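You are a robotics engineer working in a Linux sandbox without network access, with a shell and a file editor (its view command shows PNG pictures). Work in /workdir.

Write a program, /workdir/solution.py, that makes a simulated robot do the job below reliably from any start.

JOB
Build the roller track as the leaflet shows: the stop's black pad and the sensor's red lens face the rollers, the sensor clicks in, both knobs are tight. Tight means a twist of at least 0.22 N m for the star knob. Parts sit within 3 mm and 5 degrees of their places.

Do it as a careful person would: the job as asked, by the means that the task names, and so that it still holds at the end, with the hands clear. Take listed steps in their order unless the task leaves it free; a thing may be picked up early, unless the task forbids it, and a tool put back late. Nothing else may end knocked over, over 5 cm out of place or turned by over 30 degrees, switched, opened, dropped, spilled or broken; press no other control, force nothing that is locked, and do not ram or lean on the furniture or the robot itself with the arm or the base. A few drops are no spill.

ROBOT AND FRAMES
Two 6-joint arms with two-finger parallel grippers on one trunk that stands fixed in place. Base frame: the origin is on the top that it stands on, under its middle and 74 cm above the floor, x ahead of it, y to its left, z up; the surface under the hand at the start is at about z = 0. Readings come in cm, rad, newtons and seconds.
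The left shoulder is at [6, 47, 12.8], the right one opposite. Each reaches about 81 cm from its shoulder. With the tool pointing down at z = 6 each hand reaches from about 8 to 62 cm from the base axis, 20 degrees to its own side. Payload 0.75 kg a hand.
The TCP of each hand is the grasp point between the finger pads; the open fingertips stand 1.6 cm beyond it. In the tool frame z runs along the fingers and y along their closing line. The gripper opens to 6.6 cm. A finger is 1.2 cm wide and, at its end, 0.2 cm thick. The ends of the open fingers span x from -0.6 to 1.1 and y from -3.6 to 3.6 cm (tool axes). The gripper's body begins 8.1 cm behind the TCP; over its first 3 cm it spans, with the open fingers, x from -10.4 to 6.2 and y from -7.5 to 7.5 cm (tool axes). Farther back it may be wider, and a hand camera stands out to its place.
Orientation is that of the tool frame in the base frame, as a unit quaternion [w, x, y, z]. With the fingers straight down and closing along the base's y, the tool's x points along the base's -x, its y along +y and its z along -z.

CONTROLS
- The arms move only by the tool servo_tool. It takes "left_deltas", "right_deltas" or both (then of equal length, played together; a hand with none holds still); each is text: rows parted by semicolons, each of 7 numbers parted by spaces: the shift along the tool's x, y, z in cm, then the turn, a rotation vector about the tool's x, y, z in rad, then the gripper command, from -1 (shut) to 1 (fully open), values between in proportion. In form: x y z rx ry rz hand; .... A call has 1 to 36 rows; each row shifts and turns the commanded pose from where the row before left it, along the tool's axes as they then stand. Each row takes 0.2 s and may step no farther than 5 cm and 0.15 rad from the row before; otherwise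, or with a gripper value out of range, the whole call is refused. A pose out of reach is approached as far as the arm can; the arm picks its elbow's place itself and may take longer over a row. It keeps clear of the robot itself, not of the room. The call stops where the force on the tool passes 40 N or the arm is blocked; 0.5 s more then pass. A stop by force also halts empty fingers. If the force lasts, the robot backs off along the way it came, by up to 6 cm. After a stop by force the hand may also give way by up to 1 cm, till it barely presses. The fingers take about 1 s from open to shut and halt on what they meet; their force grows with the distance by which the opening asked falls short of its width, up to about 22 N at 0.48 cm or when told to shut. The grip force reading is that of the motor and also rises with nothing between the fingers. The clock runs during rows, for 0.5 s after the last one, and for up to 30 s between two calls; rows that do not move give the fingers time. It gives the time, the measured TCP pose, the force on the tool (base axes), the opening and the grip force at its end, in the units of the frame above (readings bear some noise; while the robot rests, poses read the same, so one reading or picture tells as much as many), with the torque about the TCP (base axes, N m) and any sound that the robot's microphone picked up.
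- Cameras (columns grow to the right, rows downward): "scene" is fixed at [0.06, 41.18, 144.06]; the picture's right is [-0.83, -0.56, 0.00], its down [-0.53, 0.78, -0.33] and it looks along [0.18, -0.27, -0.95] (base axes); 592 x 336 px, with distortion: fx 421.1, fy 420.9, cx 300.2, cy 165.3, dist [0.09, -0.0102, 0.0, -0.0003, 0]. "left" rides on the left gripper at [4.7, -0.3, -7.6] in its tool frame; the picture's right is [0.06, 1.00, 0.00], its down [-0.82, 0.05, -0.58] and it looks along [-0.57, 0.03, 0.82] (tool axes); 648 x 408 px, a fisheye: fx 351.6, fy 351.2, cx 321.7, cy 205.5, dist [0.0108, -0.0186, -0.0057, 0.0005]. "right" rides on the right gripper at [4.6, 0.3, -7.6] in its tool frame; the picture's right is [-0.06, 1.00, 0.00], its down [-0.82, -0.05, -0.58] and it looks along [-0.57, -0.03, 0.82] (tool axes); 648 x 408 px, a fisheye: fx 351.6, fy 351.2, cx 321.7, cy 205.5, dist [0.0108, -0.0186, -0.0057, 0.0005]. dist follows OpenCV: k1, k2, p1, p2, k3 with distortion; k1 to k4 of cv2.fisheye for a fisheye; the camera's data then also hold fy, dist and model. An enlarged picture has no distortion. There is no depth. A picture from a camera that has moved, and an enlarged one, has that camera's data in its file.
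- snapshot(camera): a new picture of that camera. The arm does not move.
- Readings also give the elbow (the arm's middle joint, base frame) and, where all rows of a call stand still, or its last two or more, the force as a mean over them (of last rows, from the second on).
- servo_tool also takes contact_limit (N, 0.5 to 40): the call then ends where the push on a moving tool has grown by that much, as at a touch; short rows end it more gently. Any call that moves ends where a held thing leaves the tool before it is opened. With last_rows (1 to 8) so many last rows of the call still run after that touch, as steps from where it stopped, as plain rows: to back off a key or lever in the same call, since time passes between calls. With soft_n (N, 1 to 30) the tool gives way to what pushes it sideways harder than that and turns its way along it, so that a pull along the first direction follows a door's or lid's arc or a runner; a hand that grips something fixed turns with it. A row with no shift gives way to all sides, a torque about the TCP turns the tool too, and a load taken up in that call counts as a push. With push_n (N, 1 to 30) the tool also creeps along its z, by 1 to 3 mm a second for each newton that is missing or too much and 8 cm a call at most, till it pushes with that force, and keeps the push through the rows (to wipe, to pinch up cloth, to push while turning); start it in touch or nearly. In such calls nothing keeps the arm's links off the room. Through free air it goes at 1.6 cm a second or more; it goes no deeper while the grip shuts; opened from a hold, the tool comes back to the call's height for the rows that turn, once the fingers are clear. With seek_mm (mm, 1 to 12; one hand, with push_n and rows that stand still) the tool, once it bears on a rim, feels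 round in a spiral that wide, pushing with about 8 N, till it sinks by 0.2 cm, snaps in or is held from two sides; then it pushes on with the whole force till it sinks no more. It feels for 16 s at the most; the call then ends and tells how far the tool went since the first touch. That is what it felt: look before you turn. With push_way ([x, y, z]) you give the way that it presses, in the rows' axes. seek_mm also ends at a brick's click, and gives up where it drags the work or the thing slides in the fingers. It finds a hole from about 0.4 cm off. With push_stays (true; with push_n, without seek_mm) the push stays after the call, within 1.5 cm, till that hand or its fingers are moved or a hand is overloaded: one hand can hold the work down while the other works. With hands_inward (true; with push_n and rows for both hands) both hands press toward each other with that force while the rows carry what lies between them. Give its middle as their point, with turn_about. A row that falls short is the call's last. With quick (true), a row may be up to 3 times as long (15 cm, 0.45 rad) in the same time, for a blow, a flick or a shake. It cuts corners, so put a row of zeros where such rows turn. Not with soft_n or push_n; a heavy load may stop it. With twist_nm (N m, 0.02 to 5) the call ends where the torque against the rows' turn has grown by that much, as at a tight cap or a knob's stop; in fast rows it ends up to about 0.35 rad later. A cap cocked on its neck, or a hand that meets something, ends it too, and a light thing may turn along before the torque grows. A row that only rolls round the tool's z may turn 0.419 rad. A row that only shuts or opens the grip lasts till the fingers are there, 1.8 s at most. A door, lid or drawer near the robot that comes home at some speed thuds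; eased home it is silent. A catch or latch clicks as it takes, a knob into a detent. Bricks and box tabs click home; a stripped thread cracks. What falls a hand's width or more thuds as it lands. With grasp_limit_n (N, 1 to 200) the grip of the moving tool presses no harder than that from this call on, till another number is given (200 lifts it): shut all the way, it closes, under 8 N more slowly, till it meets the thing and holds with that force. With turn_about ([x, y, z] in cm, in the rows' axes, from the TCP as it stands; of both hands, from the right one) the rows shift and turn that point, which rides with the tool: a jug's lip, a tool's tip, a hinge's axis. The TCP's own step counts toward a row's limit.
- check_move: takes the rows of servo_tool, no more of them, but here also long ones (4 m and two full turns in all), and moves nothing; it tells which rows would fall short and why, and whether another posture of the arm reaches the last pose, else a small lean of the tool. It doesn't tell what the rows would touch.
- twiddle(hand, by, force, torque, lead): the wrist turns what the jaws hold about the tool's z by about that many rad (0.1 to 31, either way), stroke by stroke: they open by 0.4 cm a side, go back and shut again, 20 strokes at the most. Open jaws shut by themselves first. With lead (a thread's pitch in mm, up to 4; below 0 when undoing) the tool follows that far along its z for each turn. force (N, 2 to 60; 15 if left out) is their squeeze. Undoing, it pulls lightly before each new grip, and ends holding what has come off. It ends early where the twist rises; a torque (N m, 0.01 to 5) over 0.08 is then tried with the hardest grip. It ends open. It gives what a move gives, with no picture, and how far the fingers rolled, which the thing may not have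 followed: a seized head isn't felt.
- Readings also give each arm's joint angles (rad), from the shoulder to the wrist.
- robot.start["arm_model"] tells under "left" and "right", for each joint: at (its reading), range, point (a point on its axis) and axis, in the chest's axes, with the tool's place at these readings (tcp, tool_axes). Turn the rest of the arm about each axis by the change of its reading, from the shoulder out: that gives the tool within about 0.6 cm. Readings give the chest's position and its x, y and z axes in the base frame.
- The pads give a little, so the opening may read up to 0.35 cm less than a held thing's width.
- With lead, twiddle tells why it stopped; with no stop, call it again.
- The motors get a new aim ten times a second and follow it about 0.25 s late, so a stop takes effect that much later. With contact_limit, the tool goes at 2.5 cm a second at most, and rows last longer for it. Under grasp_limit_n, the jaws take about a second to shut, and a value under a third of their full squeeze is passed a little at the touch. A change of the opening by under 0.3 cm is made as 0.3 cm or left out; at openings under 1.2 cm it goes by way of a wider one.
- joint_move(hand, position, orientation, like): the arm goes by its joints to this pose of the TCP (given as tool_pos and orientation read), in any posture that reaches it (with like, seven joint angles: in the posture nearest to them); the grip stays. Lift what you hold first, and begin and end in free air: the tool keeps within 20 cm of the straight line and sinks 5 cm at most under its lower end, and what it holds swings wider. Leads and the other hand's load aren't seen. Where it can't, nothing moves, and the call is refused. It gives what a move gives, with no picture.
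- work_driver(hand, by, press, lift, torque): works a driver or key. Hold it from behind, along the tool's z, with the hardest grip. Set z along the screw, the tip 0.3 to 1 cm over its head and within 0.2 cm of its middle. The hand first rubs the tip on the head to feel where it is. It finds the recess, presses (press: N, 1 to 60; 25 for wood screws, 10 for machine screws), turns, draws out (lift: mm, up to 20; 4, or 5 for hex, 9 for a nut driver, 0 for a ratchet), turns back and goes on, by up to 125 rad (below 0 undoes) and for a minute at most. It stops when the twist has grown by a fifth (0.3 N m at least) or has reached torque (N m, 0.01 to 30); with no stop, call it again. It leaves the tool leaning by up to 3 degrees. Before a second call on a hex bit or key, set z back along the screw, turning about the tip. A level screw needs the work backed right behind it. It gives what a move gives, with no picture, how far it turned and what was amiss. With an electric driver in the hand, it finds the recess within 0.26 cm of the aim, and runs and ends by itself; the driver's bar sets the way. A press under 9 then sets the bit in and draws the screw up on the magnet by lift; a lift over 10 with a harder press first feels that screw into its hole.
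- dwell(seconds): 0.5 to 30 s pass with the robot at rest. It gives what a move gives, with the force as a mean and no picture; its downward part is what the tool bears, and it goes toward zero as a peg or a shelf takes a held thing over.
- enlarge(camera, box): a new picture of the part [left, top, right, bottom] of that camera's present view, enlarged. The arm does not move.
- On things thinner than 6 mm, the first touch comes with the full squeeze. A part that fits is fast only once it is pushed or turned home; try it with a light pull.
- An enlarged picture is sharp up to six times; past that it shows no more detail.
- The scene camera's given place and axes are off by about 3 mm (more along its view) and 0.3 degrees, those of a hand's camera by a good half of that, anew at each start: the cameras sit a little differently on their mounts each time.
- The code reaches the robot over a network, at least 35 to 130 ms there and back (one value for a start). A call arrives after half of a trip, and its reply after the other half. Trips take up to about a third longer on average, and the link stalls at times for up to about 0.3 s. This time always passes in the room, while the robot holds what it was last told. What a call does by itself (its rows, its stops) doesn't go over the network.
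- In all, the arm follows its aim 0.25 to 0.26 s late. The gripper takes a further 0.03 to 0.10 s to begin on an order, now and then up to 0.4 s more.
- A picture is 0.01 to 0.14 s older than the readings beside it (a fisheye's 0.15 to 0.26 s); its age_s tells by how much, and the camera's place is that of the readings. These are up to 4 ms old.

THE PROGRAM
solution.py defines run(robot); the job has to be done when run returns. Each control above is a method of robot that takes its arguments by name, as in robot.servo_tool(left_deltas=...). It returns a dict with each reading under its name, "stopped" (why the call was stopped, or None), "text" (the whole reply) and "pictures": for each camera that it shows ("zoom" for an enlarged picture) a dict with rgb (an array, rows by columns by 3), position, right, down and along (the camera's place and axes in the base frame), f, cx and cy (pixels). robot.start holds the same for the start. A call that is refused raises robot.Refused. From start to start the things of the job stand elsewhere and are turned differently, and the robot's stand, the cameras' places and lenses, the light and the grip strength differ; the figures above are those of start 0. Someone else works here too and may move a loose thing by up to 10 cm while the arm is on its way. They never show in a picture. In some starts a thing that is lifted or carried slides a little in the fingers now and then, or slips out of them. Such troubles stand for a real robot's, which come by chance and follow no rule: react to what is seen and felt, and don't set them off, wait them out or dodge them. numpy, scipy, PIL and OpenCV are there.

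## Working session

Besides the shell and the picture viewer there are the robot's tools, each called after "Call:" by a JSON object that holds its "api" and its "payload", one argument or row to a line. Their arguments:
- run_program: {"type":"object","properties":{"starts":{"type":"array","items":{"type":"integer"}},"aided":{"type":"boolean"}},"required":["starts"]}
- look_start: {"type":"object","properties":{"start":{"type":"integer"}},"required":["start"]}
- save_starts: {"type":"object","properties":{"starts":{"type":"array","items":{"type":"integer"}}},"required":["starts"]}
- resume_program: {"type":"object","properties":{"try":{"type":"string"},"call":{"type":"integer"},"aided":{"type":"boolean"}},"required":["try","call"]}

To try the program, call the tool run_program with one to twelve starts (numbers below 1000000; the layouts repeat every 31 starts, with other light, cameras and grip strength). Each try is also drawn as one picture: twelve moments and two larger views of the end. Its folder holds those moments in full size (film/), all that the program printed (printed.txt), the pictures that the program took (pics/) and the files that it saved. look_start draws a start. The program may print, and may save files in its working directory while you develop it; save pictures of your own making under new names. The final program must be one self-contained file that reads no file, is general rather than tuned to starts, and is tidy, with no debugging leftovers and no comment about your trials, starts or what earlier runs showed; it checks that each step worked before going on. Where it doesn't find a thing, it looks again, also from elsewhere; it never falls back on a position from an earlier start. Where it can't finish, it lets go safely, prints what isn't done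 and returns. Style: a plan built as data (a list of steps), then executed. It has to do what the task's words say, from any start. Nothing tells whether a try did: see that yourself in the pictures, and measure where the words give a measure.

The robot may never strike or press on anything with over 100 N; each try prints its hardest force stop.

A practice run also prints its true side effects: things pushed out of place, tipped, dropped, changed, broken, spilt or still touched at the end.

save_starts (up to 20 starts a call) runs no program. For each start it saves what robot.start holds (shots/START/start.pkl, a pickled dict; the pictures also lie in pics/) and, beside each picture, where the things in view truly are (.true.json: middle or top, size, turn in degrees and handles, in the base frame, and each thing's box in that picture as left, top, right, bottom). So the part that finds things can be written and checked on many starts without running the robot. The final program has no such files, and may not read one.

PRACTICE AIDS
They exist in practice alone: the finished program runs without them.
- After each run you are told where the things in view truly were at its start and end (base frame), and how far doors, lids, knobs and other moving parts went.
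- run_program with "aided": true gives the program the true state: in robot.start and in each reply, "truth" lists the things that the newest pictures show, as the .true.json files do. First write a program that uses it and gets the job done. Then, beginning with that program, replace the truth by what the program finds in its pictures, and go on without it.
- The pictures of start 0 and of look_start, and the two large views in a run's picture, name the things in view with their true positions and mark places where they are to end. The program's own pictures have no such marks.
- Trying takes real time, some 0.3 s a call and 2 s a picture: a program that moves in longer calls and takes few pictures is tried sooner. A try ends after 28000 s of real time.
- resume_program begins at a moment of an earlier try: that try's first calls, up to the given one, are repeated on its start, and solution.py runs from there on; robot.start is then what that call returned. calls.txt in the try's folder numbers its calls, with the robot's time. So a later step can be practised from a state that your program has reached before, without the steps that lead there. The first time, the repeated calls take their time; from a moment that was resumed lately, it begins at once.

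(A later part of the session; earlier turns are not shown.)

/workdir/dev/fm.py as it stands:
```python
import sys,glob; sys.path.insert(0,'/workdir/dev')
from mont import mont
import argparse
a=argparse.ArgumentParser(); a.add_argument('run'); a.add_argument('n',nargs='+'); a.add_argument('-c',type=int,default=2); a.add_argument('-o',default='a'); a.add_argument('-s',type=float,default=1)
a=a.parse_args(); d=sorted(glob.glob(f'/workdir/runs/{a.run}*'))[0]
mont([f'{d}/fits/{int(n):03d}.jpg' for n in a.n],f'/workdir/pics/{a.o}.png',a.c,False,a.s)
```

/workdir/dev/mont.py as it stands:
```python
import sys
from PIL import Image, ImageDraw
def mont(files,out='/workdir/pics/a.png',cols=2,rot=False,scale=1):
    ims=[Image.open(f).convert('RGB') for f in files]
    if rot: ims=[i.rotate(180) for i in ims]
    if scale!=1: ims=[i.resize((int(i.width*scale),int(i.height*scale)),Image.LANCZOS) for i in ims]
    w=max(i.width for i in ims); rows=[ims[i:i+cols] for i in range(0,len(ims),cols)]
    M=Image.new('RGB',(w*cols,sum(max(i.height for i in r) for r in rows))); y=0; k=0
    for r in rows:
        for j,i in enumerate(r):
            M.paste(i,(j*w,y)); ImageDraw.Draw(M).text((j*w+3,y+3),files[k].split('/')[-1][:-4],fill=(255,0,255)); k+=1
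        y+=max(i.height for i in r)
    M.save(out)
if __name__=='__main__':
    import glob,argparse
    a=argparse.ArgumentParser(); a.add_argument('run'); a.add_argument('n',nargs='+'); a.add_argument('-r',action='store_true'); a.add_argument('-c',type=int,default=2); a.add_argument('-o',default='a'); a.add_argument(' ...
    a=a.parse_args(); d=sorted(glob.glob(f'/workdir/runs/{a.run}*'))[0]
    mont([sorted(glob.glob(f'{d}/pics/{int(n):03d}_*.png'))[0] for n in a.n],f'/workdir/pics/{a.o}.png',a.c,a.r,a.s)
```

```bash
cd /workdir; cat src/h_skills.py
```

```text
# --------------------------------------------------------------------------------------
# Taking parts up and setting them down
# --------------------------------------------------------------------------------------

IN_FINGERS = np.r_[0.2, 0.04, 0.2, 1 * DEG, 2 * DEG, 0.7 * DEG]      # the doubt about a part just grasped
SLIDING = np.array([1, 0, 1, 0, 1, 0])                               # the ways in which the pads leave it free
SLIPPED = np.r_[0.9, 0, 0.9, 0, 10 * DEG, 0]                         # how far it may have gone in them


def inspect(cell, arm, thing, shift):
    """Looks at a thing and its neighbours from the hand, and tells how far it lies from where it was thought."""
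    outline = cell.outline([thing])
    loose = [t for t in cell.standing([thing]) if t.kind.tint and not t.base]
    group = [thing] + [t for t in loose if distance(outline, [t.body]).min() < 6]
    for member in [t for t in group if not t.base and t is not cell.frame]:
        member.loosen(on_bench(shift, shift * 40 / member.kind.shape.radius))
    view, first = cell.picture(arm.camera), shift > 0.3
    if thing.kind.mix_ups and first:
        cell.sort_out(view, thing)
    seen, gone = cell.measure([view], group, [] if thing.base else [(thing, on_bench(1.5, 10))])
    if thing not in seen or first and thing.kind in ROLLERS and cell.roller_sort(view, thing) not in (None, thing.kind):
        gone.append(thing)
    gone = [t for t in gone if t is not cell.frame]
    for lost in gone:
        if lost in cell.standing():
            cell.miss(lost)
    if gone:
        raise Setback(f"the {gone[-1].kind.name} is not where it was")
    return np.linalg.norm(cell.outline([thing]) - outline, axis=1).max()


def grip(cell, thing, transfer):
    """Brings the fingers around a thing from close by, watching it all the way, and shuts them on it."""
    arm, grasp = transfer.arm, transfer.grasp
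    thing.failed.append((arm, grasp))
    arm.set_opening(transfer.opening)
    cell.travel(arm, arm.within_reach(thing.pose @ grasp.pose @ pose((0, 0, -2.8)), STRETCH - 0.01))
    if inspect(cell, arm, thing, 0.1) > 1:
        raise Setback(f"the {thing.kind.name} has been moved")
    tool = thing.pose @ grasp.pose
    arm.settle(arm.within_reach(tool @ pose((0, 0, -2.8)), STRETCH), box((-3, 3), (0,), (0,)), 0.3, 2)
    arm.line(tool)
    arm.settle(tool, box((-3, 3), (0,), (0,)), 0.14, 4)
    if inspect(cell, arm, thing, 0.05) > 0.7:
        raise Setback(f"the {thing.kind.name} has been moved")
    before = inverse(arm.pose) @ thing.pose
    arm.set_opening(0)
    DEV.log("GRIP", thing.kind.name, arm.gap, difference(tool, arm.pose) / ([1] * 3 + [DEG] * 3))  #D
    if abs(arm.gap - grasp.width + 0.08) > 0.35:
        arm.set_opening(transfer.opening)
        if thing in cell.standing():
            cell.miss(thing)
        raise Setback(f"the {thing.kind.name} was not grasped")
    arm.held, arm.grasp, thing.failed = thing, grasp, []
    # The pads centre the thing between them and square it up; the rest stays as it was seen.
    thing.put(nudge(difference(pose(), before @ grasp.pose) * SLIDING) @ inverse(grasp.pose), IN_FINGERS, arm)


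def pick(cell, thing, seat):
    """Takes a thing up in the way that suits its seat, and returns the arm that holds it."""
    for _ in range(3):
        transfer = plan_transfer(cell, thing, seat) or plan_handover(cell, thing)
        if not transfer:
            cell.miss(thing)
            raise Setback(f"no way is seen to bring the {thing.kind.name} to its place")
        arm = transfer.arm
        cell.park(cell.other(arm))
        arm.set_opening(WIDE)
        if not cell.hover(arm, thing.pose @ transfer.grasp.pose, 8, 3):
            cell.view_from(arm, thing.centre, 24)
        if inspect(cell, arm, thing, 0.4) < 1:
            break
    grip(cell, thing, transfer)
    arm.line(arm.within_reach(raised(arm.pose, 1.5), STRETCH + 0.15), 0.5)
    arm.line(arm.within_reach(raised(arm.pose, 3)))
    DEV.drop(cell, arm, "lift")  #D
    return hand_over(cell, thing, transfer) if transfer.then else arm


def hand_over(cell, thing, transfer):
    """Passes a thing from one hand to the other, and returns the arm that then holds it."""
    giver, taker = transfer.arm, transfer.then.arm
    cell.travel(giver, tool_for(giver, transfer.spot))
    sight_load(cell, giver)
    cell.hover(taker, thing.pose @ transfer.then.grasp.pose, 8)
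    inspect(cell, taker, thing, 0)
    grip(cell, thing, transfer.then)
    giver.held = None
    giver.set_opening(transfer.opening)
    withdraw(giver, 6)
    giver.set_opening(WIDE)
    cell.park(giver)
    return taker


def withdraw(arm, by=4.0):
    """Draws the open fingers back from what they are around."""
    for share in (0.5, 0.5):
        arm.line(arm.within_reach(arm.pose @ pose((0, 0, -by * share)), STRETCH + 0.15))


def release(arm, place, spread, base=None):
    thing, arm.held = arm.held, None
    arm.set_opening(min(arm.gap + SLACK, WIDE))
    thing.put(place, spread, base)
    withdraw(arm)
    arm.set_opening(WIDE)


def tool_for(arm, place, height=0.0):
    """The pose of the tool that has the held thing so high above a place."""
    return raised(place, height) @ inverse(arm.held.local)


def sight_load(cell, arm):
    """Measures how the thing sits in the fingers and where the frame is. Returns what showed, and what is gone."""
    thing = arm.held
    thing.loosen(IN_FINGERS * SLIDING)
    cell.frame.loosen(on_bench(0.08, 0.25))
    strays = [(thing, SLIPPED), (cell.frame, on_bench(1.2, 3))]
    result = cell.measure(cell.all_round(arm, thing), [thing] + cell.track(), strays)  #D
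    DEV.log("inhand", thing.local[:3, 3], turn_vector(thing.local) / DEG, "sd", np.sqrt(np.diag(cell.belief.covariance)[thing.span]) / ([1] * 3 + [DEG] * 3))  #D
    return result  #D
    return cell.measure(cell.all_round(arm, thing), [thing] + cell.track(), strays)  #F


def set_down(cell, arm, spot):
    cell.hover(arm, tool_for(arm, spot), up=3)
    sight_load(cell, arm)
    arm.line(arm.within_reach(tool_for(arm, spot, 1), STRETCH))
    arm.settle(tool_for(arm, spot, 1), apply(arm.held.local, arm.held.kind.skin[:8]), 0.2, 3)
    arm.line(tool_for(arm, spot, -0.2), 0.4, free=False)
    release(arm, spot, on_bench(0.3, 4))


def put_aside(cell, arm):
    """Lays what the hand holds on the bench, however it sits in the fingers; it has to be looked for afterwards."""
    thing, tool = arm.held, way_down(cell, arm)
    cell.travel(arm, raised(tool, 1.2))
    arm.line(tool, 0.2, free=False)
    release(arm, thing.pose, on_bench(1, 10))
    cell.miss(thing)


def bring(cell, thing, seat):
    """Gets the thing into a hand that can put it on its seat, and returns that hand's arm."""
    for _ in range(6):
        arm = thing.base if thing.base in cell.arms else pick(cell, thing, seat)
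        transfer = plan_transfer(cell, thing, seat)
        if not transfer:
            put_aside(cell, arm)
            break
        if transfer.spot is None:
            return arm
        set_down(cell, arm, transfer.spot)
    raise Setback(f"the {thing.kind.name} does not come into a fit grasp")


# --------------------------------------------------------------------------------------
# Fitting parts to the frame
# --------------------------------------------------------------------------------------

ON_SEAT = np.r_[0.08, 0.08, 0.06, 0.3 * DEG, 1.5 * DEG, 0.3 * DEG]   # the doubt about a part that lies in its seat
ASTRAY = np.r_[0.6, 0.6, 1.0, 5 * DEG, 6 * DEG, 3 * DEG]             # and about one that does not
LEAD = 0.125 / (2 * np.pi)      # how far a knob goes down for each rad
THREAD = 33.0                   # how far it turns from the top of its stud to the rail
AROUND_KNOB = 5.2               # the opening with which the fingers swing past it
TIGHT = 0.42                    # the twist read at the wrist, in N m, with a margin for its friction


class Seat:
    """A part's pose on the frame.

    The `way` in is a list of the part's poses as seen from the seat: it is lined up at the first,
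    to within `aim`, and each further one lies just past a point where it may catch. `lean` is how
    far the hand may lean while it puts it there, and `roll` how far the hand should be free to turn.
    """

    def __init__(self, place, way, aim, lean=55 * DEG, roll=0.0):
        self.pose, self.way, self.aim, self.lean, self.roll = place, way, aim, lean, roll


def over(height, aside=0.0, tilt=0.0):
    """A pose over a seat, shifted along its y and tilted by so many degrees about its x."""
    return pose((0, aside, height), rot_x(tilt * DEG))


def tool_at(cell, arm, seat, twin, station):
    """The pose of the tool that has the held part, turned by the twin, at a station on its way to the seat."""
    return tool_for(arm, cell.frame.pose @ seat.pose @ station @ twin)


def handiest(cell, arm, tools, seat):
    """Which of the poses of the tool suits the arm best at this seat, and how far the hand can turn on from it."""
    angles = np.linspace(0, seat.roll, 13 if seat.roll else 1)
    rolled = np.concatenate([tools @ flat(0, 0, angle) for angle in angles])
    free = cell.clearance(arm, rolled, AROUND_KNOB, cell.things, loaded=False).reshape(len(angles), -1) > 0.7
    free &= arm.side * (arm.joints(tools) - arm.offsets)[:, 5] - angles[:, None] > -2.6
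    steps = np.cumprod(free, axis=0).sum(axis=0)
    best = (arm.strain(tools) - 3 * steps).argmin()
    return best, angles[max(steps[best] - 1, 0)]


def line_up(cell, thing, seat):
    """Holds the part just over its seat.

    Returns the arm, the twin by which the part will lie turned, and how far the hand can turn there.
    """
    twins = np.array(thing.kind.twins)
    for _ in range(4):
        arm = bring(cell, thing, seat)
        DEV.checkpoint(cell)  #D
        best, roll = handiest(cell, arm, tool_at(cell, arm, seat, twins, seat.way[0]), seat)
        before = tool_at(cell, arm, seat, twins[best], seat.way[0])
        if not cell.hover(arm, before, up=1.5):
            raise Setback(f"there is no room for the {thing.kind.name} over its place")
        DEV.drop(cell, arm, "seat")  #D
        seen, gone = sight_load(cell, arm)
        if thing in gone and arm.gap > 0.5:
            put_aside(cell, arm)
            raise Setback(f"the {thing.kind.name} is not seen in the fingers")
        if not set(seen) & set(cell.track()):
            cell.miss(cell.frame)
            raise Setback("the frame is not where it was")
        tool = tool_at(cell, arm, seat, twins[best], seat.way[0])
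        if (np.linalg.norm(difference(before, tool).reshape(2, 3), axis=1) < (0.6, 3 * DEG)).all():
            break
    arm.line(tool)
    arm.settle(tool, apply(thing.local, thing.kind.skin[:8]), seat.aim)
    return arm, twins[best], roll


def lower(cell, arm, seat, twin):
    """Lowers the part to its seat, feeling about where it catches."""
    thing = arm.held

    def short_of(station):
        return thing.centre[2] - apply(cell.frame.pose @ seat.pose @ station @ twin, thing.kind.shape.centre)[2]

    for station in seat.way[1:]:
        if short_of(station) > -0.45:
            arm.line(tool_at(cell, arm, seat, twin, station), 0.3, free=False)
        DEV.log("gate %.2f" % station[2, 3], difference(cell.frame.pose @ seat.pose @ station @ twin, thing.pose) / ([1] * 3 + [DEG] * 3), arm.force)  #D
        if short_of(station) + max(arm.force[2], 0) / 25 > 0.42:
            DEV.log("CAUGHT")  #D
            arm.feel_for_hole(8, 4)
            DEV.log("sought", difference(cell.frame.pose @ seat.pose @ twin, thing.pose) / ([1] * 3 + [DEG] * 3), arm.force)  #D
            if short_of(station) > 0.2:
                raise Setback(f"the {thing.kind.name} does not go in")
    if arm.aim_known or short_of(over(0)) > 0.3:
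        arm.line(tool_at(cell, arm, seat, twin, over(-0.2)), 0.3, free=False)
    DEV.log("down", difference(cell.frame.pose @ seat.pose @ twin, thing.pose) / ([1] * 3 + [DEG] * 3), arm.force)  #D
    if short_of(over(0)) > 0.48:
        raise Setback(f"the {thing.kind.name} does not go home")


def is_fast(arm):
    """Tries with a light pull whether what the hand holds is fast."""
    low = arm.pose
    arm.line(raised(low, 0.4), 0.3, free=False)
    rise, pull = arm.pose[2, 3] - low[2, 3], -arm.force[2]
    DEV.log("pulled", arm.force, "rise %.2f" % rise)  #D
    arm.line(raised(low, -0.1), 0.3, free=False)
    return rise < 0.12 or rise < 0.25 and pull > 8


def lay_in(cell, thing, seat):
    arm, twin, _ = line_up(cell, thing, seat)
    lower(cell, arm, seat, twin)
    release(arm, seat.pose @ twin, ON_SEAT, cell.frame)
    return arm


def over_top(cell, arm, thing):
    """The handiest pose of the tool that has the lowest point of the shut fingers on the middle of the thing's top."""
    top = apply(thing.pose, (0, 0, thing.kind.shape.corners[:, 2].max()))
    leans = [turn(lean * DEG) for lean in box(range(-20, 21, 10), range(-20, 21, 10), (0,))]
    tools = np.array([pose(top, lean @ rot_z(yaw * DEG) @ DOWN) for lean in leans for yaw in range(0, 360, 30)])
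    tools = np.array([T @ pose((-0.42 + np.clip(4 * T[2, 0], -0.45, 0.45), 0, -TIP)) for T in tools])
    costs = np.maximum(arm.strain(tools), arm.strain(raised(tools, 1.5)))
    costs += 30 * (1 + tools[:, 2, 2]) + 10 * np.abs(tools[:, 2, 0])
    return tools[np.where(cell.clearance(arm, tools, 0, [thing]) > 0.08, costs, np.inf).argmin()]


def press_on(cell, arm, thing):
    """Pushes on a thing's top, harder and harder and keeping it upright, till it is heard to click."""
    arm.set_opening(0)
    grasp = inverse(thing.pose) @ over_top(cell, arm, thing)
    cell.hover(arm, thing.pose @ grasp, up=1.5)
    cell.measure([cell.picture(arm.camera)], [thing] + cell.track())
    tool = thing.pose @ grasp
    arm.line(raised(tool, 0.5))
    arm.settle(raised(tool, 0.5), np.array([(0.42, 0, TIP)]), 0.12, 4)
    arm.line(tool, 0.3, free=False)
    for _ in range(25):
        drift = (arm.pose - tool)[:3, 3] * (1, 1, 0)
        force = 3 if np.linalg.norm(drift) < 0.16 else 0.5
        if clicked(cell) or arm.force[2] > 30 or arm.bear_down(force, -0.7 * drift)["cut short"]:
            break
        DEV.log("pressed", (arm.pose - tool)[:3, 3], arm.force)  #D
    arm.line(arm.within_reach(raised(tool, 1.5), STRETCH), 0.4, free=False)
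    arm.set_opening(WIDE)
    thing.loosen(2 * ON_SEAT)


def click_in(cell, thing, seat):
    """Stands the part in its socket, then presses it home."""
    if not is_seated(cell, thing, seat) or thing.tries % 2:
        cell.sounds, thing.arm = "", lay_in(cell, thing, seat)
        check_seated(cell, thing.arm, thing, seat)
    if not clicked(cell):
        press_on(cell, thing.arm, thing)
    if not clicked(cell):
        raise Setback(f"the {thing.kind.name} does not click in")
    return thing.arm


def clicked(cell):
    return "snap" in cell.sounds or "click" in cell.sounds


def start_thread(cell, knob, seat):
    """Sets the knob on its stud and turns it, till a light pull finds it fast. Returns the arm."""
    for _ in range(5):
        arm, twin, roll = line_up(cell, knob, seat)
        arm.line(tool_at(cell, arm, seat, twin, seat.way[1]), 0.3, free=False)
        DEV.log("touch", difference(cell.frame.pose @ seat.pose @ twin, knob.pose) / ([1] * 3 + [DEG] * 3), arm.force)  #D
        arm.roll(roll)
        DEV.log("turned", difference(cell.frame.pose @ seat.pose @ twin, knob.pose) / ([1] * 3 + [DEG] * 3), arm.force)  #D
        if is_fast(arm):
            knob.turned, knob.arm = roll, arm
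            leave_on_stud(cell, arm, knob, seat)
            return arm
        arm.roll(-roll)
        arm.line(raised(arm.pose, 1.5), 0.3, free=False)
    raise Setback("the knob does not take to its thread")


def leave_on_stud(cell, arm, knob, seat):
    """Opens the fingers around a knob that is on its thread."""
    yaw, height = heading(inverse(cell.frame.pose) @ arm.pose), max(THREAD - knob.turned, 0) * LEAD
    knob.put(seat.pose @ flat(0, 0, yaw, height), np.r_[0.03, 0.03, 0.05, 0, 0, 4 * DEG], cell.frame)
    arm.held = None
    arm.set_opening(AROUND_KNOB)


def stroke(cell, arm, knob, seat):
    """Grips the knob square and on its axis, and turns it. Returns how far, and the twist if it stalled."""
    tools = np.array([knob.pose @ flat(0, 0, k * np.pi / 3) @ KNOB.grasps[0].pose for k in range(6)])
    best, roll = handiest(cell, arm, tools, seat)
    if np.linalg.norm((tools[best] - arm.pose)[:3, 3]) > 1:
        arm.set_opening(AROUND_KNOB)
        cell.hover(arm, tools[best], 2.5)
        arm.line(tools[best])
    arm.roll(arm.side * (arm.q - arm.joints(tools[best]))[5], 0.35)
    cell.frame.loosen(on_bench(0.15, 0.3))
    strays = [(knob, np.r_[0, 0, 0.3, 0, 0, 15 * DEG])]
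    seen, _ = cell.measure([cell.picture(arm.camera)], [knob] + cell.track(), strays)
    if knob in seen:
        arm.settle(knob.pose @ flat(0, 0, best * np.pi / 3) @ KNOB.grasps[0].pose, box((-1.5, 1.5), (0,), (0,)), 0.1, 3)
    arm.set_opening(0)
    if arm.gap < 2.5:
        cell.miss(knob)
        raise Setback("the knob is not on its stud")
    gone, twist = arm.roll(roll, 0.3 if knob.turned + roll < THREAD - 3 else 0.12, twist_nm=0.15), 0.0
    DEV.log("stroke %.2f total %.1f" % (gone, knob.turned + gone), arm.force, arm.torque, "gap", arm.gap)  #D
    for _ in range(12 if gone < roll - 0.1 else 0):
        gone += arm.roll(0.05, 0.02)
        twist = max(twist, -arm.torque @ arm.pose[:3, 2])
        DEV.log("twist %.2f" % (-arm.torque @ arm.pose[:3, 2]))  #D
        if twist > TIGHT + 0.08:
            break
    knob.turned += gone
    leave_on_stud(cell, arm, knob, seat)
    return gone, twist


def screw_on(cell, knob, seat):
    """Turns the knob till it is tight; short of the thread's length, only a second stall at the same place counts."""
    arm, stalled = knob.arm if knob.turned else start_thread(cell, knob, seat), False
    for _ in range(40):
        gone, twist = stroke(cell, arm, knob, seat)
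        if twist > TIGHT and knob.turned > THREAD - 4 or stalled and gone < 0.7 and twist > TIGHT - 0.08:
            withdraw(arm)
            arm.set_opening(WIDE)
            return arm
        stalled = twist > TIGHT - 0.08
        if knob.turned > 2 * THREAD:
            break
    raise Setback("the knob does not come tight")


def is_seated(cell, thing, seat):
    """Whether the thing, as last seen, lies on the seat."""
    if thing.base is not cell.frame:
        return False
    marks = thing.kind.marks
    off = [np.abs(apply(thing.local, marks) - apply(seat.pose @ twin, marks)).max(axis=0) for twin in thing.kind.twins]
    DEV.log("SEATED?", thing.kind.name, min(off, key=max), thing.local[:3, 3])  #D
    return (np.array(off) < (0.35, 0.35, 0.5)).all(axis=1).any()


def check_seated(cell, arm, thing, seat):
    """Looks from all round at a part that has just been let go."""
    cell.frame.loosen(on_bench(0.1, 0.3))
    cell.hover(arm, arm.pose, up=5)
    if thing not in cell.measure(cell.all_round(arm, thing), [thing] + cell.track(), [(thing, ASTRAY)])[0]:
        cell.miss(thing)
    if not is_seated(cell, thing, seat):
        raise Setback(f"the {thing.kind.name} does not lie in its place")
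```

```bash
cd /workdir; awk -F'|' '$1>=694 && $1<=800' runs/034_start163/dev.log | grep -v "None stops so far" | cut -c1-200 | head -130
```

```text
694|1185 DROP star knob [45.87 48.46  7.54] in frame [-41.79  14.16   7.65]
696|1188 SETBACK dropped
696|1188 ==== STEP star knob 1 tight 1
698|1191 travel left [42.4  48.81 23.08] routes [0.5] 2.50 2.50
701|1197 sweep left star knob 0.79 [46.81 48.67  1.62]
702|1197 sort star knob ['79.9/0.96', '78.7/0.96', '77.6/0.95']
702|1197 tinted 0.79 star knob
702|1197 fit#215  left z x0.7 star knob m0.96 n143 d0.22/7.8 e[-1.16  0.55 -0.08]
702|1197 travel left [46.53 48.87 14.98] routes [0.5] 2.50 2.50
705|1203 sweep left star knob 0.68 [48.23 48.33  0.  ]
705|1203 sweep left star knob 0.67 [48.53 48.33  2.5 ]
705|1203 sweep left star knob 0.54 [47.12 49.89  1.62]
705|1203 sweep left star knob 0.74 [47.   48.55  1.62]
705|1203 sweep left star knob 0.60 [47.12 46.77  1.62]
705|1203 sweep left star knob 0.60 [49.33 47.37  1.62]
705|1203 sweep left star knob 0.55 [49.46 48.55  1.62]
705|1203 sweep left star knob 0.60 [49.33 49.29  1.62]
705|1203 sweep left star knob 0.62 [48.23 49.57  0.86]
705|1203 sweep left star knob 0.72 [47.3  48.55  0.86]
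705|1203 sweep left star knob 0.59 [47.13 47.08  0.86]
705|1203 sweep left star knob 0.70 [49.32 47.38  0.86]
705|1203 sweep left star knob 0.67 [49.6  47.71  0.86]
705|1203 sweep left star knob 0.71 [49.02 49.28  0.86]
705|1203    guess 81 m0.96 n144 [48.08 48.38  1.5 ] up [-0.    1.   -0.01] e[-1.12  0.48 -0.2 ]
705|1203    guess 81 m0.96 n144 [48.09 48.38  1.45] up [-0.01  1.   -0.01] e[-1.11  0.48 -0.25]
705|1203    guess 79 m0.96 n144 [48.09 48.38  1.45] up [-0.01  1.   -0.01] e[-1.11  0.48 -0.25]
705|1203    guess 79 m0.96 n144 [48.09 48.38  1.45] up [-0.01  1.   -0.01] e[-1.11  0.48 -0.25]
705|1203 fit#216 guess left z x0.4 star knob m0.96 n144 d0.03/0.0 e[-1.12  0.48 -0.2 ]
705|1203 travel left [46.42 40.56 12.43] routes [0.5] 2.50 2.50
708|1236    guess 136 m0.89 n278 [48.08 48.39  1.47] up [-0.01  1.   -0.01] e[-1.12  0.49 -0.23]
708|1236    guess 135 m0.89 n277 [48.07 48.39  1.5 ] up [-0.    1.   -0.01] e[-1.13  0.49 -0.2 ]
708|1236    guess 134 m0.89 n277 [48.08 48.39  1.47] up [-0.01  1.   -0.01] e[-1.12  0.49 -0.23]
708|1236    guess 134 m0.89 n278 [48.08 48.39  1.47] up [-0.01  1.   -0.01] e[-1.12  0.49 -0.23]
708|1236 fit#217 guess left z x0.4 star knob m0.81 n134 d0.01/0.1 e[-1.12  0.49 -0.23]
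708|1236 travel left [46.84 56.38 12.43] routes [0.5] 2.50 2.50
712|1249    guess 186 m0.86 n405 [48.07 48.37  1.48] up [-0.01  1.   -0.01] e[-1.13  0.47 -0.22]
712|1249    guess 186 m0.86 n405 [48.06 48.37  1.5 ] up [-0.    1.   -0.01] e[-1.14  0.47 -0.2 ]
712|1249    guess 185 m0.86 n405 [48.07 48.37  1.48] up [-0.01  1.   -0.01] e[-1.13  0.47 -0.22]
712|1249    guess 185 m0.86 n405 [48.07 48.37  1.48] up [-0.01  1.   -0.01] e[-1.13  0.47 -0.22]
712|1249 fit#218 guess left z x0.5 star knob m0.80 n127 d0.04/0.0 e[-1.13  0.47 -0.22]
712|1249 plan star knob [('left', 75, '7', [47.0, 48.0]), ('left', 75, '9', [60.0, 48.0]), ('left', 0, '0', [60.0, 48.0]), ('left', 0, '1', [45.0, 7.0])]
712|1249 travel left [50.53 48.27  4.13] routes [-0.31  0.15] 2.50 1.86
715|1260 sort star knob ['-29.8/0.00', '-29.4/0.00', '-29.9/0.00']
715|1260 fit#219  left  x0.0 star knob m0.00 n74 d0.00/0.0 e[-2.24 -4.44 -0.08]
715|1260 fit#220 w left  x3.2 star knob m0.76 n45 d4.97/6.0 e[-2.24 -4.44 -0.08]
715|1260 stray? star knob 0.00 -> 0.76, -29.4 -> 10.8
715|1260 STRAY star knob 0.00 -> 0.76, -29.4 -> 10.8
715|1260 plan star knob [('left', 77, '3', [48.0, 53.0]), ('left', 77, '2', [36.0, 48.0]), ('left', 73, '8', [36.0, 48.0]), ('left', 73, '7', [60.0, 48.0]), ('left', 3, '0', [60.0, 48.0]), ('left', 3,
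715|1260 travel left [50.15 50.19 13.3 ] routes [0.11] 0.05 2.50
718|1273 sort star knob ['9.4/0.78', '14.8/0.91', '7.3/0.73']
718|1273 fit#221  left  x3.7 star knob m0.91 n43 d1.53/1.5 e[-0.91 -1.11 -0.08]
718|1273 plan star knob [('left', 67, '3', [48.0, 55.0]), ('left', 67, '2', [52.0, 47.0]), ('left', 64, '7', [52.0, 47.0]), ('left', 64, '8', [37.0, 48.0]), ('left', 4, '0', [37.0, 48.0]), ('left', 4,
718|1273 travel left [49.53 57.92 13.29] routes [0.5] 2.50 2.50
721|1284 sort star knob ['20.0/0.87', '15.7/0.78', '18.0/0.79']
721|1284 fit#222  left  x0.6 star knob m0.87 n42 d0.17/0.9 e[-1.19  0.34 -0.08]
722|1285 travel left [49.52 56.32  5.41] routes [0.15] 2.50 1.79
725|1288 fit#223  left  x1.1 star knob m0.81 n69 d0.08/0.2 e[-1.24  0.51 -0.08]
725|1288 settled 0.10
726|1290 settled 0.05
728|1291 fit#224  left  x0.8 star knob m0.77 n89 d0.05/0.0 e[-1.22  0.49 -0.09]
728|1291 fit#225 w left  x0.7 star knob m0.78 n89 d0.06/0.1 e[-1.22  0.49 -0.09]
728|1291 stray? star knob 0.77 -> 0.78, 32.9 -> 33.2
729|1294 GRIP star knob 3.27 [ 0.   -0.09  0.24  0.34  0.13 -0.11]
731|1297 plan star knob [('left', 204, '0', [48.0, 55.0]), ('left', 204, '0', [52.0, 47.0]), ('left', 64, '7', [52.0, 47.0]), ('left', 64, '8', [37.0, 48.0]), ('left', 4, '0', [37.0, 48.0]), ('left', 
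731|1297 travel left [53.32 45.45  5.78] routes [0.5] 2.50 2.50
736|1307 fit#226  left  x1.1 star knob m0.78 n68 d0.16/1.2 e[-1.18  0.63 -0.19] ; frame m0.00 n0 d0.00/0.0 e[-0.88  0.29 -0.05] ; guide rail m0.00 n0 d0.00/0.0 e[-0.84  0.36 -0.05] ; guide rail m0.00 
736|1307 fit#227  scene z x0.0 star knob m0.00 n0 d0.00/0.0 e[-1.09  0.5  -0.18] ; frame m0.00 n0 d0.00/0.0 e[-0.88  0.29 -0.05] ; guide rail m0.00 n0 d0.00/0.0 e[-0.84  0.36 -0.05] ; guide rail m0.00
736|1307 fit#228  right z x1.6 star knob m0.48 n17 d0.22/0.7 e[-1.09  0.5  -0.18] ; frame m0.65 n43 d0.06/0.1 e[-0.88  0.29 -0.05] ; guide rail m0.82 n138 d0.07/0.2 e[-0.84  0.36 -0.05] ; guide rail m
736|1307 fit#229 w left  x0.8 star knob m0.78 n68 d0.16/1.5 e[-1.18  0.63 -0.19] ; frame m0.00 n0 d0.00/0.0 e[-0.88  0.29 -0.05] ; guide rail m0.00 n0 d0.00/0.0 e[-0.84  0.36 -0.05] ; guide rail m0.00
736|1307 fit#230 w scene z x0.0 star knob m0.00 n0 d0.00/0.0 e[-1.09  0.5  -0.17] ; frame m0.00 n0 d0.00/0.0 e[-0.88  0.29 -0.05] ; guide rail m0.00 n0 d0.00/0.0 e[-0.84  0.36 -0.05] ; guide rail m0.0
736|1307 fit#231 w right z x1.5 star knob m0.47 n17 d0.21/0.8 e[-1.09  0.5  -0.17] ; frame m0.66 n44 d0.06/0.1 e[-0.88  0.29 -0.05] ; guide rail m0.82 n138 d0.07/0.2 e[-0.84  0.36 -0.05] ; guide rail 
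736|1307 stray? star knob 0.72 -> 0.72, 93.9 -> 94.6
736|1307 fit#232 w right z x0.9 star knob m0.52 n16 d0.24/0.1 e[-1.18  0.63 -0.19] ; frame m0.68 n43 d0.07/0.1 e[-0.88  0.29 -0.05] ; guide rail m0.82 n136 d0.08/0.2 e[-0.84  0.36 -0.05] ; guide rail 
736|1307 fit#233 w scene z x0.0 star knob m0.00 n0 d0.00/0.0 e[-1.17  0.61 -0.02] ; frame m0.00 n0 d0.00/0.0 e[-0.86  0.31 -0.05] ; guide rail m0.00 n0 d0.00/0.0 e[-0.83  0.41 -0.05] ; guide rail m0.0
736|1307 fit#234 w left  x1.3 star knob m0.77 n70 d0.16/2.9 e[-1.17  0.61 -0.02] ; frame m0.00 n0 d0.06/0.0 e[-0.86  0.31 -0.05] ; guide rail m0.00 n0 d0.07/0.0 e[-0.83  0.41 -0.05] ; guide rail m0.00
736|1307 stray? star knob 0.72 -> 0.72, 93.9 -> 95.5
736|1307 fit#235 w left  x1.1 star knob m0.78 n68 d0.16/1.2 e[-1.18  0.63 -0.19] ; frame m0.00 n0 d0.00/0.0 e[-0.88  0.29 -0.05] ; guide rail m0.00 n0 d0.00/0.0 e[-0.84  0.36 -0.05] ; guide rail m0.00
736|1307 fit#236 w scene z x0.0 star knob m0.00 n0 d0.00/0.0 e[-1.09  0.5  -0.18] ; frame m0.00 n0 d0.00/0.0 e[-0.88  0.29 -0.05] ; guide rail m0.00 n0 d0.00/0.0 e[-0.84  0.36 -0.05] ; guide rail m0.0
736|1307 fit#237 w right z x0.4 star knob m0.31 n16 d0.02/0.1 e[-1.09  0.5  -0.18] ; frame m0.68 n43 d0.19/0.1 e[-0.88  0.29 -0.05] ; guide rail m0.82 n139 d0.21/0.1 e[-0.84  0.36 -0.05] ; guide rail 
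736|1307 stray? frame 0.65 -> 0.68, 93.9 -> 94.0
736|1307 fit#238 w right z x0.8 star knob m0.48 n16 d0.23/0.3 e[-1.18  0.63 -0.19] ; frame m0.68 n43 d0.13/0.1 e[-0.88  0.29 -0.05] ; guide rail m0.82 n138 d0.15/0.1 e[-0.84  0.36 -0.05] ; guide rail 
736|1307 fit#239 w scene z x0.0 star knob m0.00 n0 d0.00/0.0 e[-1.18  0.63 -0.19] ; frame m0.00 n0 d0.00/0.0 e[-0.84  0.44 -0.05] ; guide rail m0.00 n0 d0.00/0.0 e[-0.8   0.54 -0.05] ; guide rail m0.0
736|1307 fit#240 w left  x1.1 star knob m0.78 n68 d0.16/1.1 e[-1.18  0.63 -0.19] ; frame m0.00 n0 d0.00/0.0 e[-0.84  0.44 -0.05] ; guide rail m0.00 n0 d0.00/0.0 e[-0.8   0.54 -0.05] ; guide rail m0.00
736|1307 stray? frame 0.65 -> 0.68, 93.9 -> 96.1
736|1307 inhand [ 1.73 -0.    1.16] [-111.01  -30.04  108.93] sd [0.05 0.03 0.04 0.83 1.24 0.9 ]
737|1319 settled 0.16
742|1326 plan star knob [('left', 64, '7', [52.0, 47.0]), ('left', 64, '8', [37.0, 48.0]), ('left', 4, '0', [37.0, 48.0]), ('left', 4, '1', [45.0, 7.0])]
742|1326 travel left [55.02 40.9  11.69] routes [0.38] 2.50 2.50
746|1340 sort star knob ['10.9/0.73', '2.2/0.47', '11.2/0.70']
746|1340 fit#241  left  x1.3 star knob m0.70 n41 d0.59/3.8 e[-1.1   0.4  -0.07]
746|1340 fit#242 w left  x0.5 star knob m0.69 n41 d0.60/3.5 e[-1.1   0.4  -0.07]
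746|1340 stray? star knob 0.70 -> 0.69, 11.2 -> 11.8
746|1340 plan star knob [('left', 28, '7', [53.0, 47.0]), ('left', 28, '5', [37.0, 48.0]), ('left', 4, '0', [37.0, 48.0]), ('left', 4, '1', [45.0, 7.0])]
746|1340 travel left [55.54 40.36 11.1 ] routes [0.24] 2.50 2.24
749|1346 sort star knob ['9.1/0.64', '9.1/0.69', '3.0/0.48']
749|1346 fit#243  left  x0.3 star knob m0.64 n38 d0.03/2.2 e[-0.49  0.64 -0.07]
749|1346 fit#244 w left  x0.2 star knob m0.64 n38 d0.04/2.5 e[-0.49  0.64 -0.07]
749|1346 stray? star knob 0.64 -> 0.64, 9.1 -> 9.3
750|1348 travel left [55.01 43.57  4.48] routes [0.14] 1.84 0.30
753|1351 fit#245  left  x3.2 star knob m0.35 n73 d0.38/1.5 e[-0.46  0.7  -0.07]
753|1351 fit#246 w left  x1.9 star knob m0.49 n74 d1.04/15.7 e[-0.46  0.7  -0.07]
753|1351 stray? star knob 0.35 -> 0.49, -9.0 -> 4.9
753|1351 SETBACK the star knob is not where it was
753|1351 ==== STEP star knob 1 tight 2
755|1356   >> servo_tool {} stopped in row 5 (left hand): the force on the tool passed its limit at 40 N (the readings are from after the stop); the commanded pose is now the measured one stops so far
757|1358 travel left [50.12 46.84 23.07] routes [0.15] 1.67 2.50
761|1368 sweep left star knob 0.78 [52.24 45.05  0.86]
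762|1368 sort star knob ['-20.4/0.27', '-17.0/0.28', '-23.4/0.26']
762|1368 fit#247 no left z x0.8 star knob m0.28 n140 d0.47/6.0 e[-1.16  0.27 -0.22]
762|1368 sweep left star knob 0.38 [41.31 36.18  1.62]
762|1368 sweep left star knob 0.37 [42.21 28.08  4.62]
762|1368 sweep left star knob 0.37 [45.57 34.51  4.62]
762|1368 sweep left star knob 0.37 [41.01 39.48  1.62]
762|1368 sweep left star knob 0.36 [45.87 30.91  4.62]
762|1368 travel left [49.11 39.66 15.39] routes [0.5] 2.50 2.50
765|1376 sweep left star knob 0.71 [53.04 44.15  1.62]
766|1376 sort star knob ['-26.6/0.25', '-33.8/0.18', '-36.9/0.18']
766|1376 fit#248 no left z x1.9 star knob m0.25 n163 d0.53/21.0 e[-1.06 -0.2  -0.08]
766|1376 sweep left star knob 0.35 [54.24 47.5   2.5 ]
766|1376 sweep left star knob 0.32 [44.94 51.65  1.62]
766|1376 sweep left star knob 0.30 [62.64 43.3   2.5 ]
766|1376 sweep left star knob 0.29 [72.14 49.24  1.62]
766|1376 sweep left star knob 0.28 [67.12 47.58  0.86]
766|1376 travel left [50.16 53.54 15.39] routes [0.5] 2.50 2.50
769|1387 sweep left star knob 0.82 [53.04 46.    0.  ]
770|1387 sort star knob ['13.1/0.48', '-22.1/0.28', '-16.8/0.30']
770|1387 fit#249 no left z x0.7 star knob m0.48 n168 d0.37/6.2 e[-1.06  0.4  -0.45]
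770|1387 sweep left star knob 0.55 [70.74 28.6   6.  ]
771|1387 sort star knob ['-19.2/0.26', '-26.9/0.19', '-27.7/0.19']
771|1387 fit#250 no left z x1.4 star knob m0.26 n132 d0.35/15.5 e[ 16.64 -17.     5.55]
```

```bash
cd /workdir; cat src/e_arm.py
```

```text
# --------------------------------------------------------------------------------------
# The arms
# --------------------------------------------------------------------------------------

SIDES = {"left": 1, "right": -1}
LOWEST = np.array([-1.2, -0.6, 0.3, -2.0, 0.3, -2.9])       # the joints' range that is used
HIGHEST = np.array([1.75, 1.19, 2.75, 2.0, 2.12, 2.9])
STRETCH = 60.25                                             # from the shoulder to the wrist, at most
BEND = np.r_[np.full(3, 0.06), np.full(3, 0.12 * DEG)]      # what the joints' offsets leave unexplained
STIFFNESS = 100.0 * np.array([80, 330, 200, 33, 100, 8])    # of the joints, in N cm for each rad
DOWN = np.diag([-1.0, 1.0, -1.0])


def shoulder(side):
    return np.array([6, 47 * side, 12.8])


def links(side, q):
    """The poses of the upper arm, the forearm and the tool."""
    upper = pose(shoulder(side), rot_z(-side * q[0]) @ rot_y(q[1]))
    fore = upper @ pose((6, 0, 30), rot_y(q[2]))
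    hand = fore @ pose((0, 0, 30), rot_z(-side * q[3]) @ rot_y(q[4]) @ rot_z(-side * q[5]))
    return upper, fore, hand @ pose((0, 0, 20))


def forward(side, q):
    return links(side, q)[2]


def jacobian(side, q):
    T = forward(side, q)
    return np.array([difference(T, forward(side, q + d)) * 1e4 for d in np.eye(6) * 1e-4]).T


def wrist(side, T):
    """Where the wrist is, seen from the shoulder, for one or many poses of the tool."""
    return T[..., :3, 3] - 20 * T[..., :3, 2] - shoulder(side)


def joints(side, T):
    """The joint angles for one or many poses of the tool; out of reach, the elbow is straight."""
    w, upper, kink = wrist(side, T), np.hypot(6, 30), np.arctan2(6, 30)
    bend = np.arccos(np.clip(((w ** 2).sum(-1) - upper ** 2 - 900) / (60 * upper), -1, 1))
    swing = np.arctan2(w[..., 1], w[..., 0])
    lean = (np.arctan2(np.hypot(w[..., 0], w[..., 1]), w[..., 2])
            - np.arctan2(30 * np.sin(bend), upper + 30 * np.cos(bend)) - kink)
    (s, c), (sp, cp) = ((np.sin(a), np.cos(a)) for a in (swing, lean + bend + kink))
    to_forearm = np.stack([c * cp, s * cp, -sp, -s, c, 0 * c, c * sp, s * sp, cp], -1).reshape(T.shape[:-2] + (3, 3))
    M = to_forearm @ T[..., :3, :3]
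    return np.stack([-side * swing, lean, bend + kink, -side * np.arctan2(M[..., 1, 2], M[..., 0, 2]),
                     np.arccos(np.clip(M[..., 2, 2], -1, 1)), -side * np.arctan2(M[..., 2, 1], -M[..., 2, 0])], -1)


def text(rows):
    return ";".join(" ".join(f"{value:.5f}" for value in row) for row in rows)


class Arm:
    """An arm with its hand and camera. Poses and joint angles are true ones unless called read."""

    found = True

    def __init__(self, name, belief, call, start):
        self.name, self.side, self.belief, self.call = name, SIDES[name], belief, call
        self.offsets, self.bend = np.zeros(6), np.zeros(6)
        self.offset_span = belief.add(self, "offsets", np.array([1.8, 0.9, 0.9, 3.2, 3.2, 3.2]) * DEG)
        self.bend_span = belief.add(self, "bend", BEND)
        # A joint comes to rest short of its command by its sag, and by its friction in the way it moved.
        self.sag = np.array([0.04, -0.57, 0.2, 0.07, -0.15, -0.22]) * DEG
        self.friction = np.array([0.3, 0.83, 0.25, 0.17, 0.15, 0.37]) * DEG
        self.read, self.held, self.grasp, self.opening = None, None, None, WIDE
        self.update(start)
        self.aim, self.aim_known = self.read, False
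        self.camera = Camera(belief, name, start["pictures"][name], self)

    def update(self, reply):
        """Takes in new readings."""
        q = np.delete(reply[self.name + "_joint angles"], 2)
        miss = np.array(reply[self.name + "_tool_pos"]) - forward(self.side, q)[:3, 3]
        q += np.linalg.pinv(forward(self.side, q)[:3, :3] @ jacobian(self.side, q)[:3], 0.05) @ miss
        if self.read is not None:
            keep = np.exp(-np.linalg.norm(q - self.read) / 1.5)
            self.belief.fade(self.bend_span, keep, np.diag((1 - keep ** 2) * BEND ** 2))
            self.bend = self.bend * keep
        self.read, self.gap = q, reply[self.name + "_finger_gap"]
        self.force, self.torque = (np.array(reply[self.name + key]) for key in ("_wrist_force", "_ft_torque"))

    # What follows from the readings

    @property
    def q(self):
        return self.read + self.offsets

    @property
    def pose(self):
        return forward(self.side, self.q) @ nudge(self.bend)

    def slopes(self):
        return jacobian(self.side, self.q) @ self.belief.rows(self.offset_span) + self.belief.rows(self.bend_span)

    def joints(self, tools):
        return joints(self.side, tools @ inverse(nudge(self.bend)))

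    def bodies(self):
        upper, fore, tool = links(self.side, self.q)
        return ([(LINK, upper), (LINK, upper @ pose((5, 0, 0))), (LINK, fore), (HAND, tool)]
                + [(shape, tool @ T) for shape, T in fingers(self.gap)])

    def balls(self, tools):
        """The middles of balls that cover the elbow and the forearm, for many poses of the tool."""
        q = self.joints(tools)
        out = np.c_[np.cos(q[:, 0]), -self.side * np.sin(q[:, 0]), np.zeros(len(q))]
        s, c = np.sin(q[:, 1:2]), np.cos(q[:, 1:2])
        back, elbow = ((29 * s + x * c) * out + (29 * c - x * s) * UP for x in (0, 6))
        forearm = [elbow + share * (wrist(self.side, tools) - elbow) for share in (0, 0.2, 0.4, 0.6, 0.8)]
        return shoulder(self.side) + np.stack([back] + forearm, 1)

    def strain(self, tools):
        """How awkward poses of the tool are; infinite where the arm does not get there."""
        q, stretch = self.joints(tools), np.linalg.norm(wrist(self.side, tools), axis=-1)
        read, tilt = q - self.offsets, np.arccos(np.clip(-tools[..., 2, 2], -1, 1))
        excesses = [tilt / 0.35, (stretch - 56.5) / 2, -q[..., 1] / 0.2, np.abs(q[..., 3]) / 0.7,
                    (read[..., 4] - 1.9) / 0.15, (0.7 - read[..., 4]) / 0.15, (np.abs(read[..., 5]) - 2.2) / 0.4]
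        cost = (np.maximum(excesses, 0) ** 2).sum(axis=0)
        return np.where((read > LOWEST).all(-1) & (read < HIGHEST).all(-1) & (stretch < STRETCH), cost, np.inf)

    def within_reach(self, tool, stretch=STRETCH - 0.2):
        """The pose, drawn level toward the shoulder as far as the arm needs it."""
        w = wrist(self.side, tool)
        excess = np.hypot(*w[:2]) - np.sqrt(max(stretch ** 2 - w[2] ** 2, 100))
        return shifted(tool, -max(excess, 0) * unit(w * [1, 1, 0]))

    # Moving

    def servo(self, rows, **options):
        reply = self.call("servo_tool", **{self.name + "_deltas": text(rows)}, **options)
        reply["cut short"] = reply["stopped"] or "out of reach" in reply["text"] and "out of reach"
        if reply["cut short"] or "push_n" in options:
            # After a stop, or a motion that the robot steered by itself, the command can only be guessed.
            self.aim, self.aim_known = self.read + self.sag, False
        return reply

    def command(self, aims, **options):
        """Commands one set of read joint angles after another: in one row each, where that is not too long."""
        rows = []
        for a, b in zip([self.aim] + aims, aims):
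            lengths = np.linalg.norm(difference(forward(self.side, a), forward(self.side, b)).reshape(2, 3), axis=1)
            count = int((lengths / (4.5, 0.145 if np.abs(b - a)[:5].max() > 1e-9 else 0.4)).max()) + 1
            rows += list(np.linspace(a, b, count + 1)[1:])
        for start in range(0, len(rows), 36):
            tools = [forward(self.side, q) for q in [self.aim] + rows[start:start + 36]]
            reply = self.servo([np.r_[difference(A, B), self.grip] for A, B in zip(tools, tools[1:])], **options)
            if reply["cut short"]:
                break
            self.aim = rows[start:start + 36][-1]
        return reply

    def feel_for_hole(self, force, width):
        """Pushes straight down and feels round in a spiral so many mm wide."""
        way = (-self.pose[2, :3]).round(4).tolist()
        self.servo([np.r_[np.zeros(6), self.grip]] * 2, push_n=force, push_way=way, seek_mm=width)

    def bear_down(self, force, aside):
        """Adds about so much to the fingertips' push and shifts them aside.

        The joints' give is allowed for, so that the push goes straight down.
        """
        push, J = -force * self.pose[2, :3], jacobian(self.side, self.read)
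        step = J.T @ np.r_[push, np.cross((0, 0, TIP), push)] / STIFFNESS
        step += np.linalg.solve(J, np.r_[aside @ self.pose[:3, :3], 0, 0, 0])
        return self.command([self.aim + share * step for share in (0.5, 1, 1)])

    def take_aim(self):
        """Gives the arm its present pose as a command, so that what it aims at is known again."""
        tool = forward(self.side, self.read)
        self.aim, self.aim_known = self.read, True
        with contextlib.suppress(Setback):
            self.call("joint_move", hand=self.name, position=tool[:3, 3].tolist(),
                      orientation=np.roll(Rotation.from_matrix(tool[:3, :3]).as_quat(), 1).tolist(),
                      like=np.insert(self.read, 2, 0).tolist())

    @property
    def grip(self):
        return 2 * self.opening / WIDE - 1

    def set_opening(self, opening):
        if opening != self.opening:
            self.opening = opening
            self.servo([np.r_[np.zeros(6), self.grip]] * 2)

    def follow(self, path, free=True, **options):
        """Moves through joint angles, with the commands ahead of them by each joint's lag.

        In free air, what the joints then lack refines their lags, and a stop is a setback.
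        """
        DEV.slip(self, path, free)  #D
        slack, last, way, run, aims = self.aim - self.read, self.read, np.zeros(6), np.zeros(6), []
        for q in np.array(path) - self.offsets:
            step = q - last
            run, way = np.where(step * way > 0, run, 0) + np.abs(step), np.where(step != 0, np.sign(step), way)
            slack = slack + np.minimum(np.abs(step) / (0.04 * DEG), 1) * (self.sag + way * self.friction - slack)
            aims.append(q + slack)
            last = q
        reply = self.command(aims, **options)
        DEV.moved(self, last, way, run, free, reply)  #D
        if self.held and self.gap < 0.5:
            raise Setback(f"the {self.held.kind.name} has slipped out")
        if free and reply["cut short"]:
            raise Setback(f"the {self.name} arm was stopped: {reply['cut short']}")
        if free and self.aim_known:
            lack = np.clip(last - self.read, -0.6 * DEG, 0.6 * DEG) * (run > 0.1 * DEG)
            self.sag = self.sag + 0.45 * lack
            self.friction = np.maximum(self.friction + 0.12 * way * lack, 0)
        return reply

    def leg(self, start, goal):
        """Joint angles from one pose to another: along a straight line if that is short, else by the joints."""
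        way, a, b = difference(start, goal), self.joints(start), self.joints(goal)
        shares = np.linspace(0, 1, int(np.abs((b - a) * (40, 40, 30, 15, 15, 10)).max()) + 5)
        if np.linalg.norm(way[:3]) < 20 and np.abs(b - a)[3:].max() < 0.6:
            return self.joints(np.array([start @ nudge(way * share) for share in shares]))
        return a + np.outer(shares, b - a)

    def swing(self, legs):
        """Moves along the legs, gently off and on in each."""
        path = []
        for leg in legs:
            tools = [forward(self.side, q) for q in leg]
            steps = np.array([difference(A, B) for A, B in zip(tools, tools[1:])]).reshape(-1, 2, 3)
            gone = np.r_[0, np.cumsum((np.linalg.norm(steps, axis=2) / (3.2, 0.11)).max(axis=1) + 1e-6)]
            pieces = int(1.5 * gone[-1] / 32) + 1
            for k in range(pieces):
                marks = gone[-1] * (k + eased(int(1.5 * gone[-1] / pieces) + 3)) / pieces
                if len(path) + len(marks) > 36:
                    self.follow(path)
                    path = []
                path += list(np.array([np.interp(marks, gone, angles) for angles in leg.T]).T)
        self.follow(path)

    def line(self, tool, step=0.8, free=True):
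        """Moves straight, by about `step` a row."""
        start = self.pose
        way = difference(start, tool)
        count = min(int(max(np.linalg.norm(way[:3]) / step, np.linalg.norm(way[3:]) / 0.04)) + 2, 36)
        return self.follow([self.joints(start @ nudge(way * share)) for share in eased(count)], free)

    def roll(self, angle, step=0.14, **options):
        """Turns the hand about its axis, and returns how far it got; whatever push there is stays."""
        start, angles = self.q, np.linspace(0, angle, int(abs(angle) / step) + 2)[1:]
        self.follow(start - np.outer(angles, np.eye(6)[5] * self.side), free=False, **options)
        return self.side * (start - self.q)[5]

    def settle(self, tool, points, tolerance, tries=6):
        """Corrects the pose till the points, given in the tool's axes, are where they belong."""
        def miss(T):
            return np.linalg.norm((apply(T, points) - apply(tool, points)) * (1, 1, 0.4), axis=1).max()

        choices = np.array(list(itertools.product((0, 1), repeat=6)))[1:]
        for _ in range(tries):
            if miss(self.pose) < tolerance:
                break
            lack = self.joints(tool) - self.q
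            targets = self.q + choices * lack
            merits = [miss(forward(self.side, q) @ nudge(self.bend)) for q in targets] + 0.012 * choices.sum(1)
            target = targets[merits.argmin()]
            self.follow(list(np.linspace(self.q, target, int(np.abs(target - self.q).sum() / 0.08) + 2)[1:]) + [target])
        DEV.log("settled %.2f" % miss(self.pose))  #D


def eased(count):
    shares = np.arange(1, count + 1) / count
    return shares ** 2 * (3 - 2 * shares)
```

```bash
cd /workdir; python3 dev/fm.py 034_start163 241 243 245 246 247 249; sed -n '750,757p' runs/034_start163/calls.txt | cut -c1-400
```

```text
750 1348.1 s servo_tool
751 1349.9 s servo_tool
752 1351.0 s dwell
753 1351.1 s snapshot
754 1353.7 s servo_tool
755 1355.8 s servo_tool
756 1357.0 s servo_tool
757 1357.8 s joint_move
```

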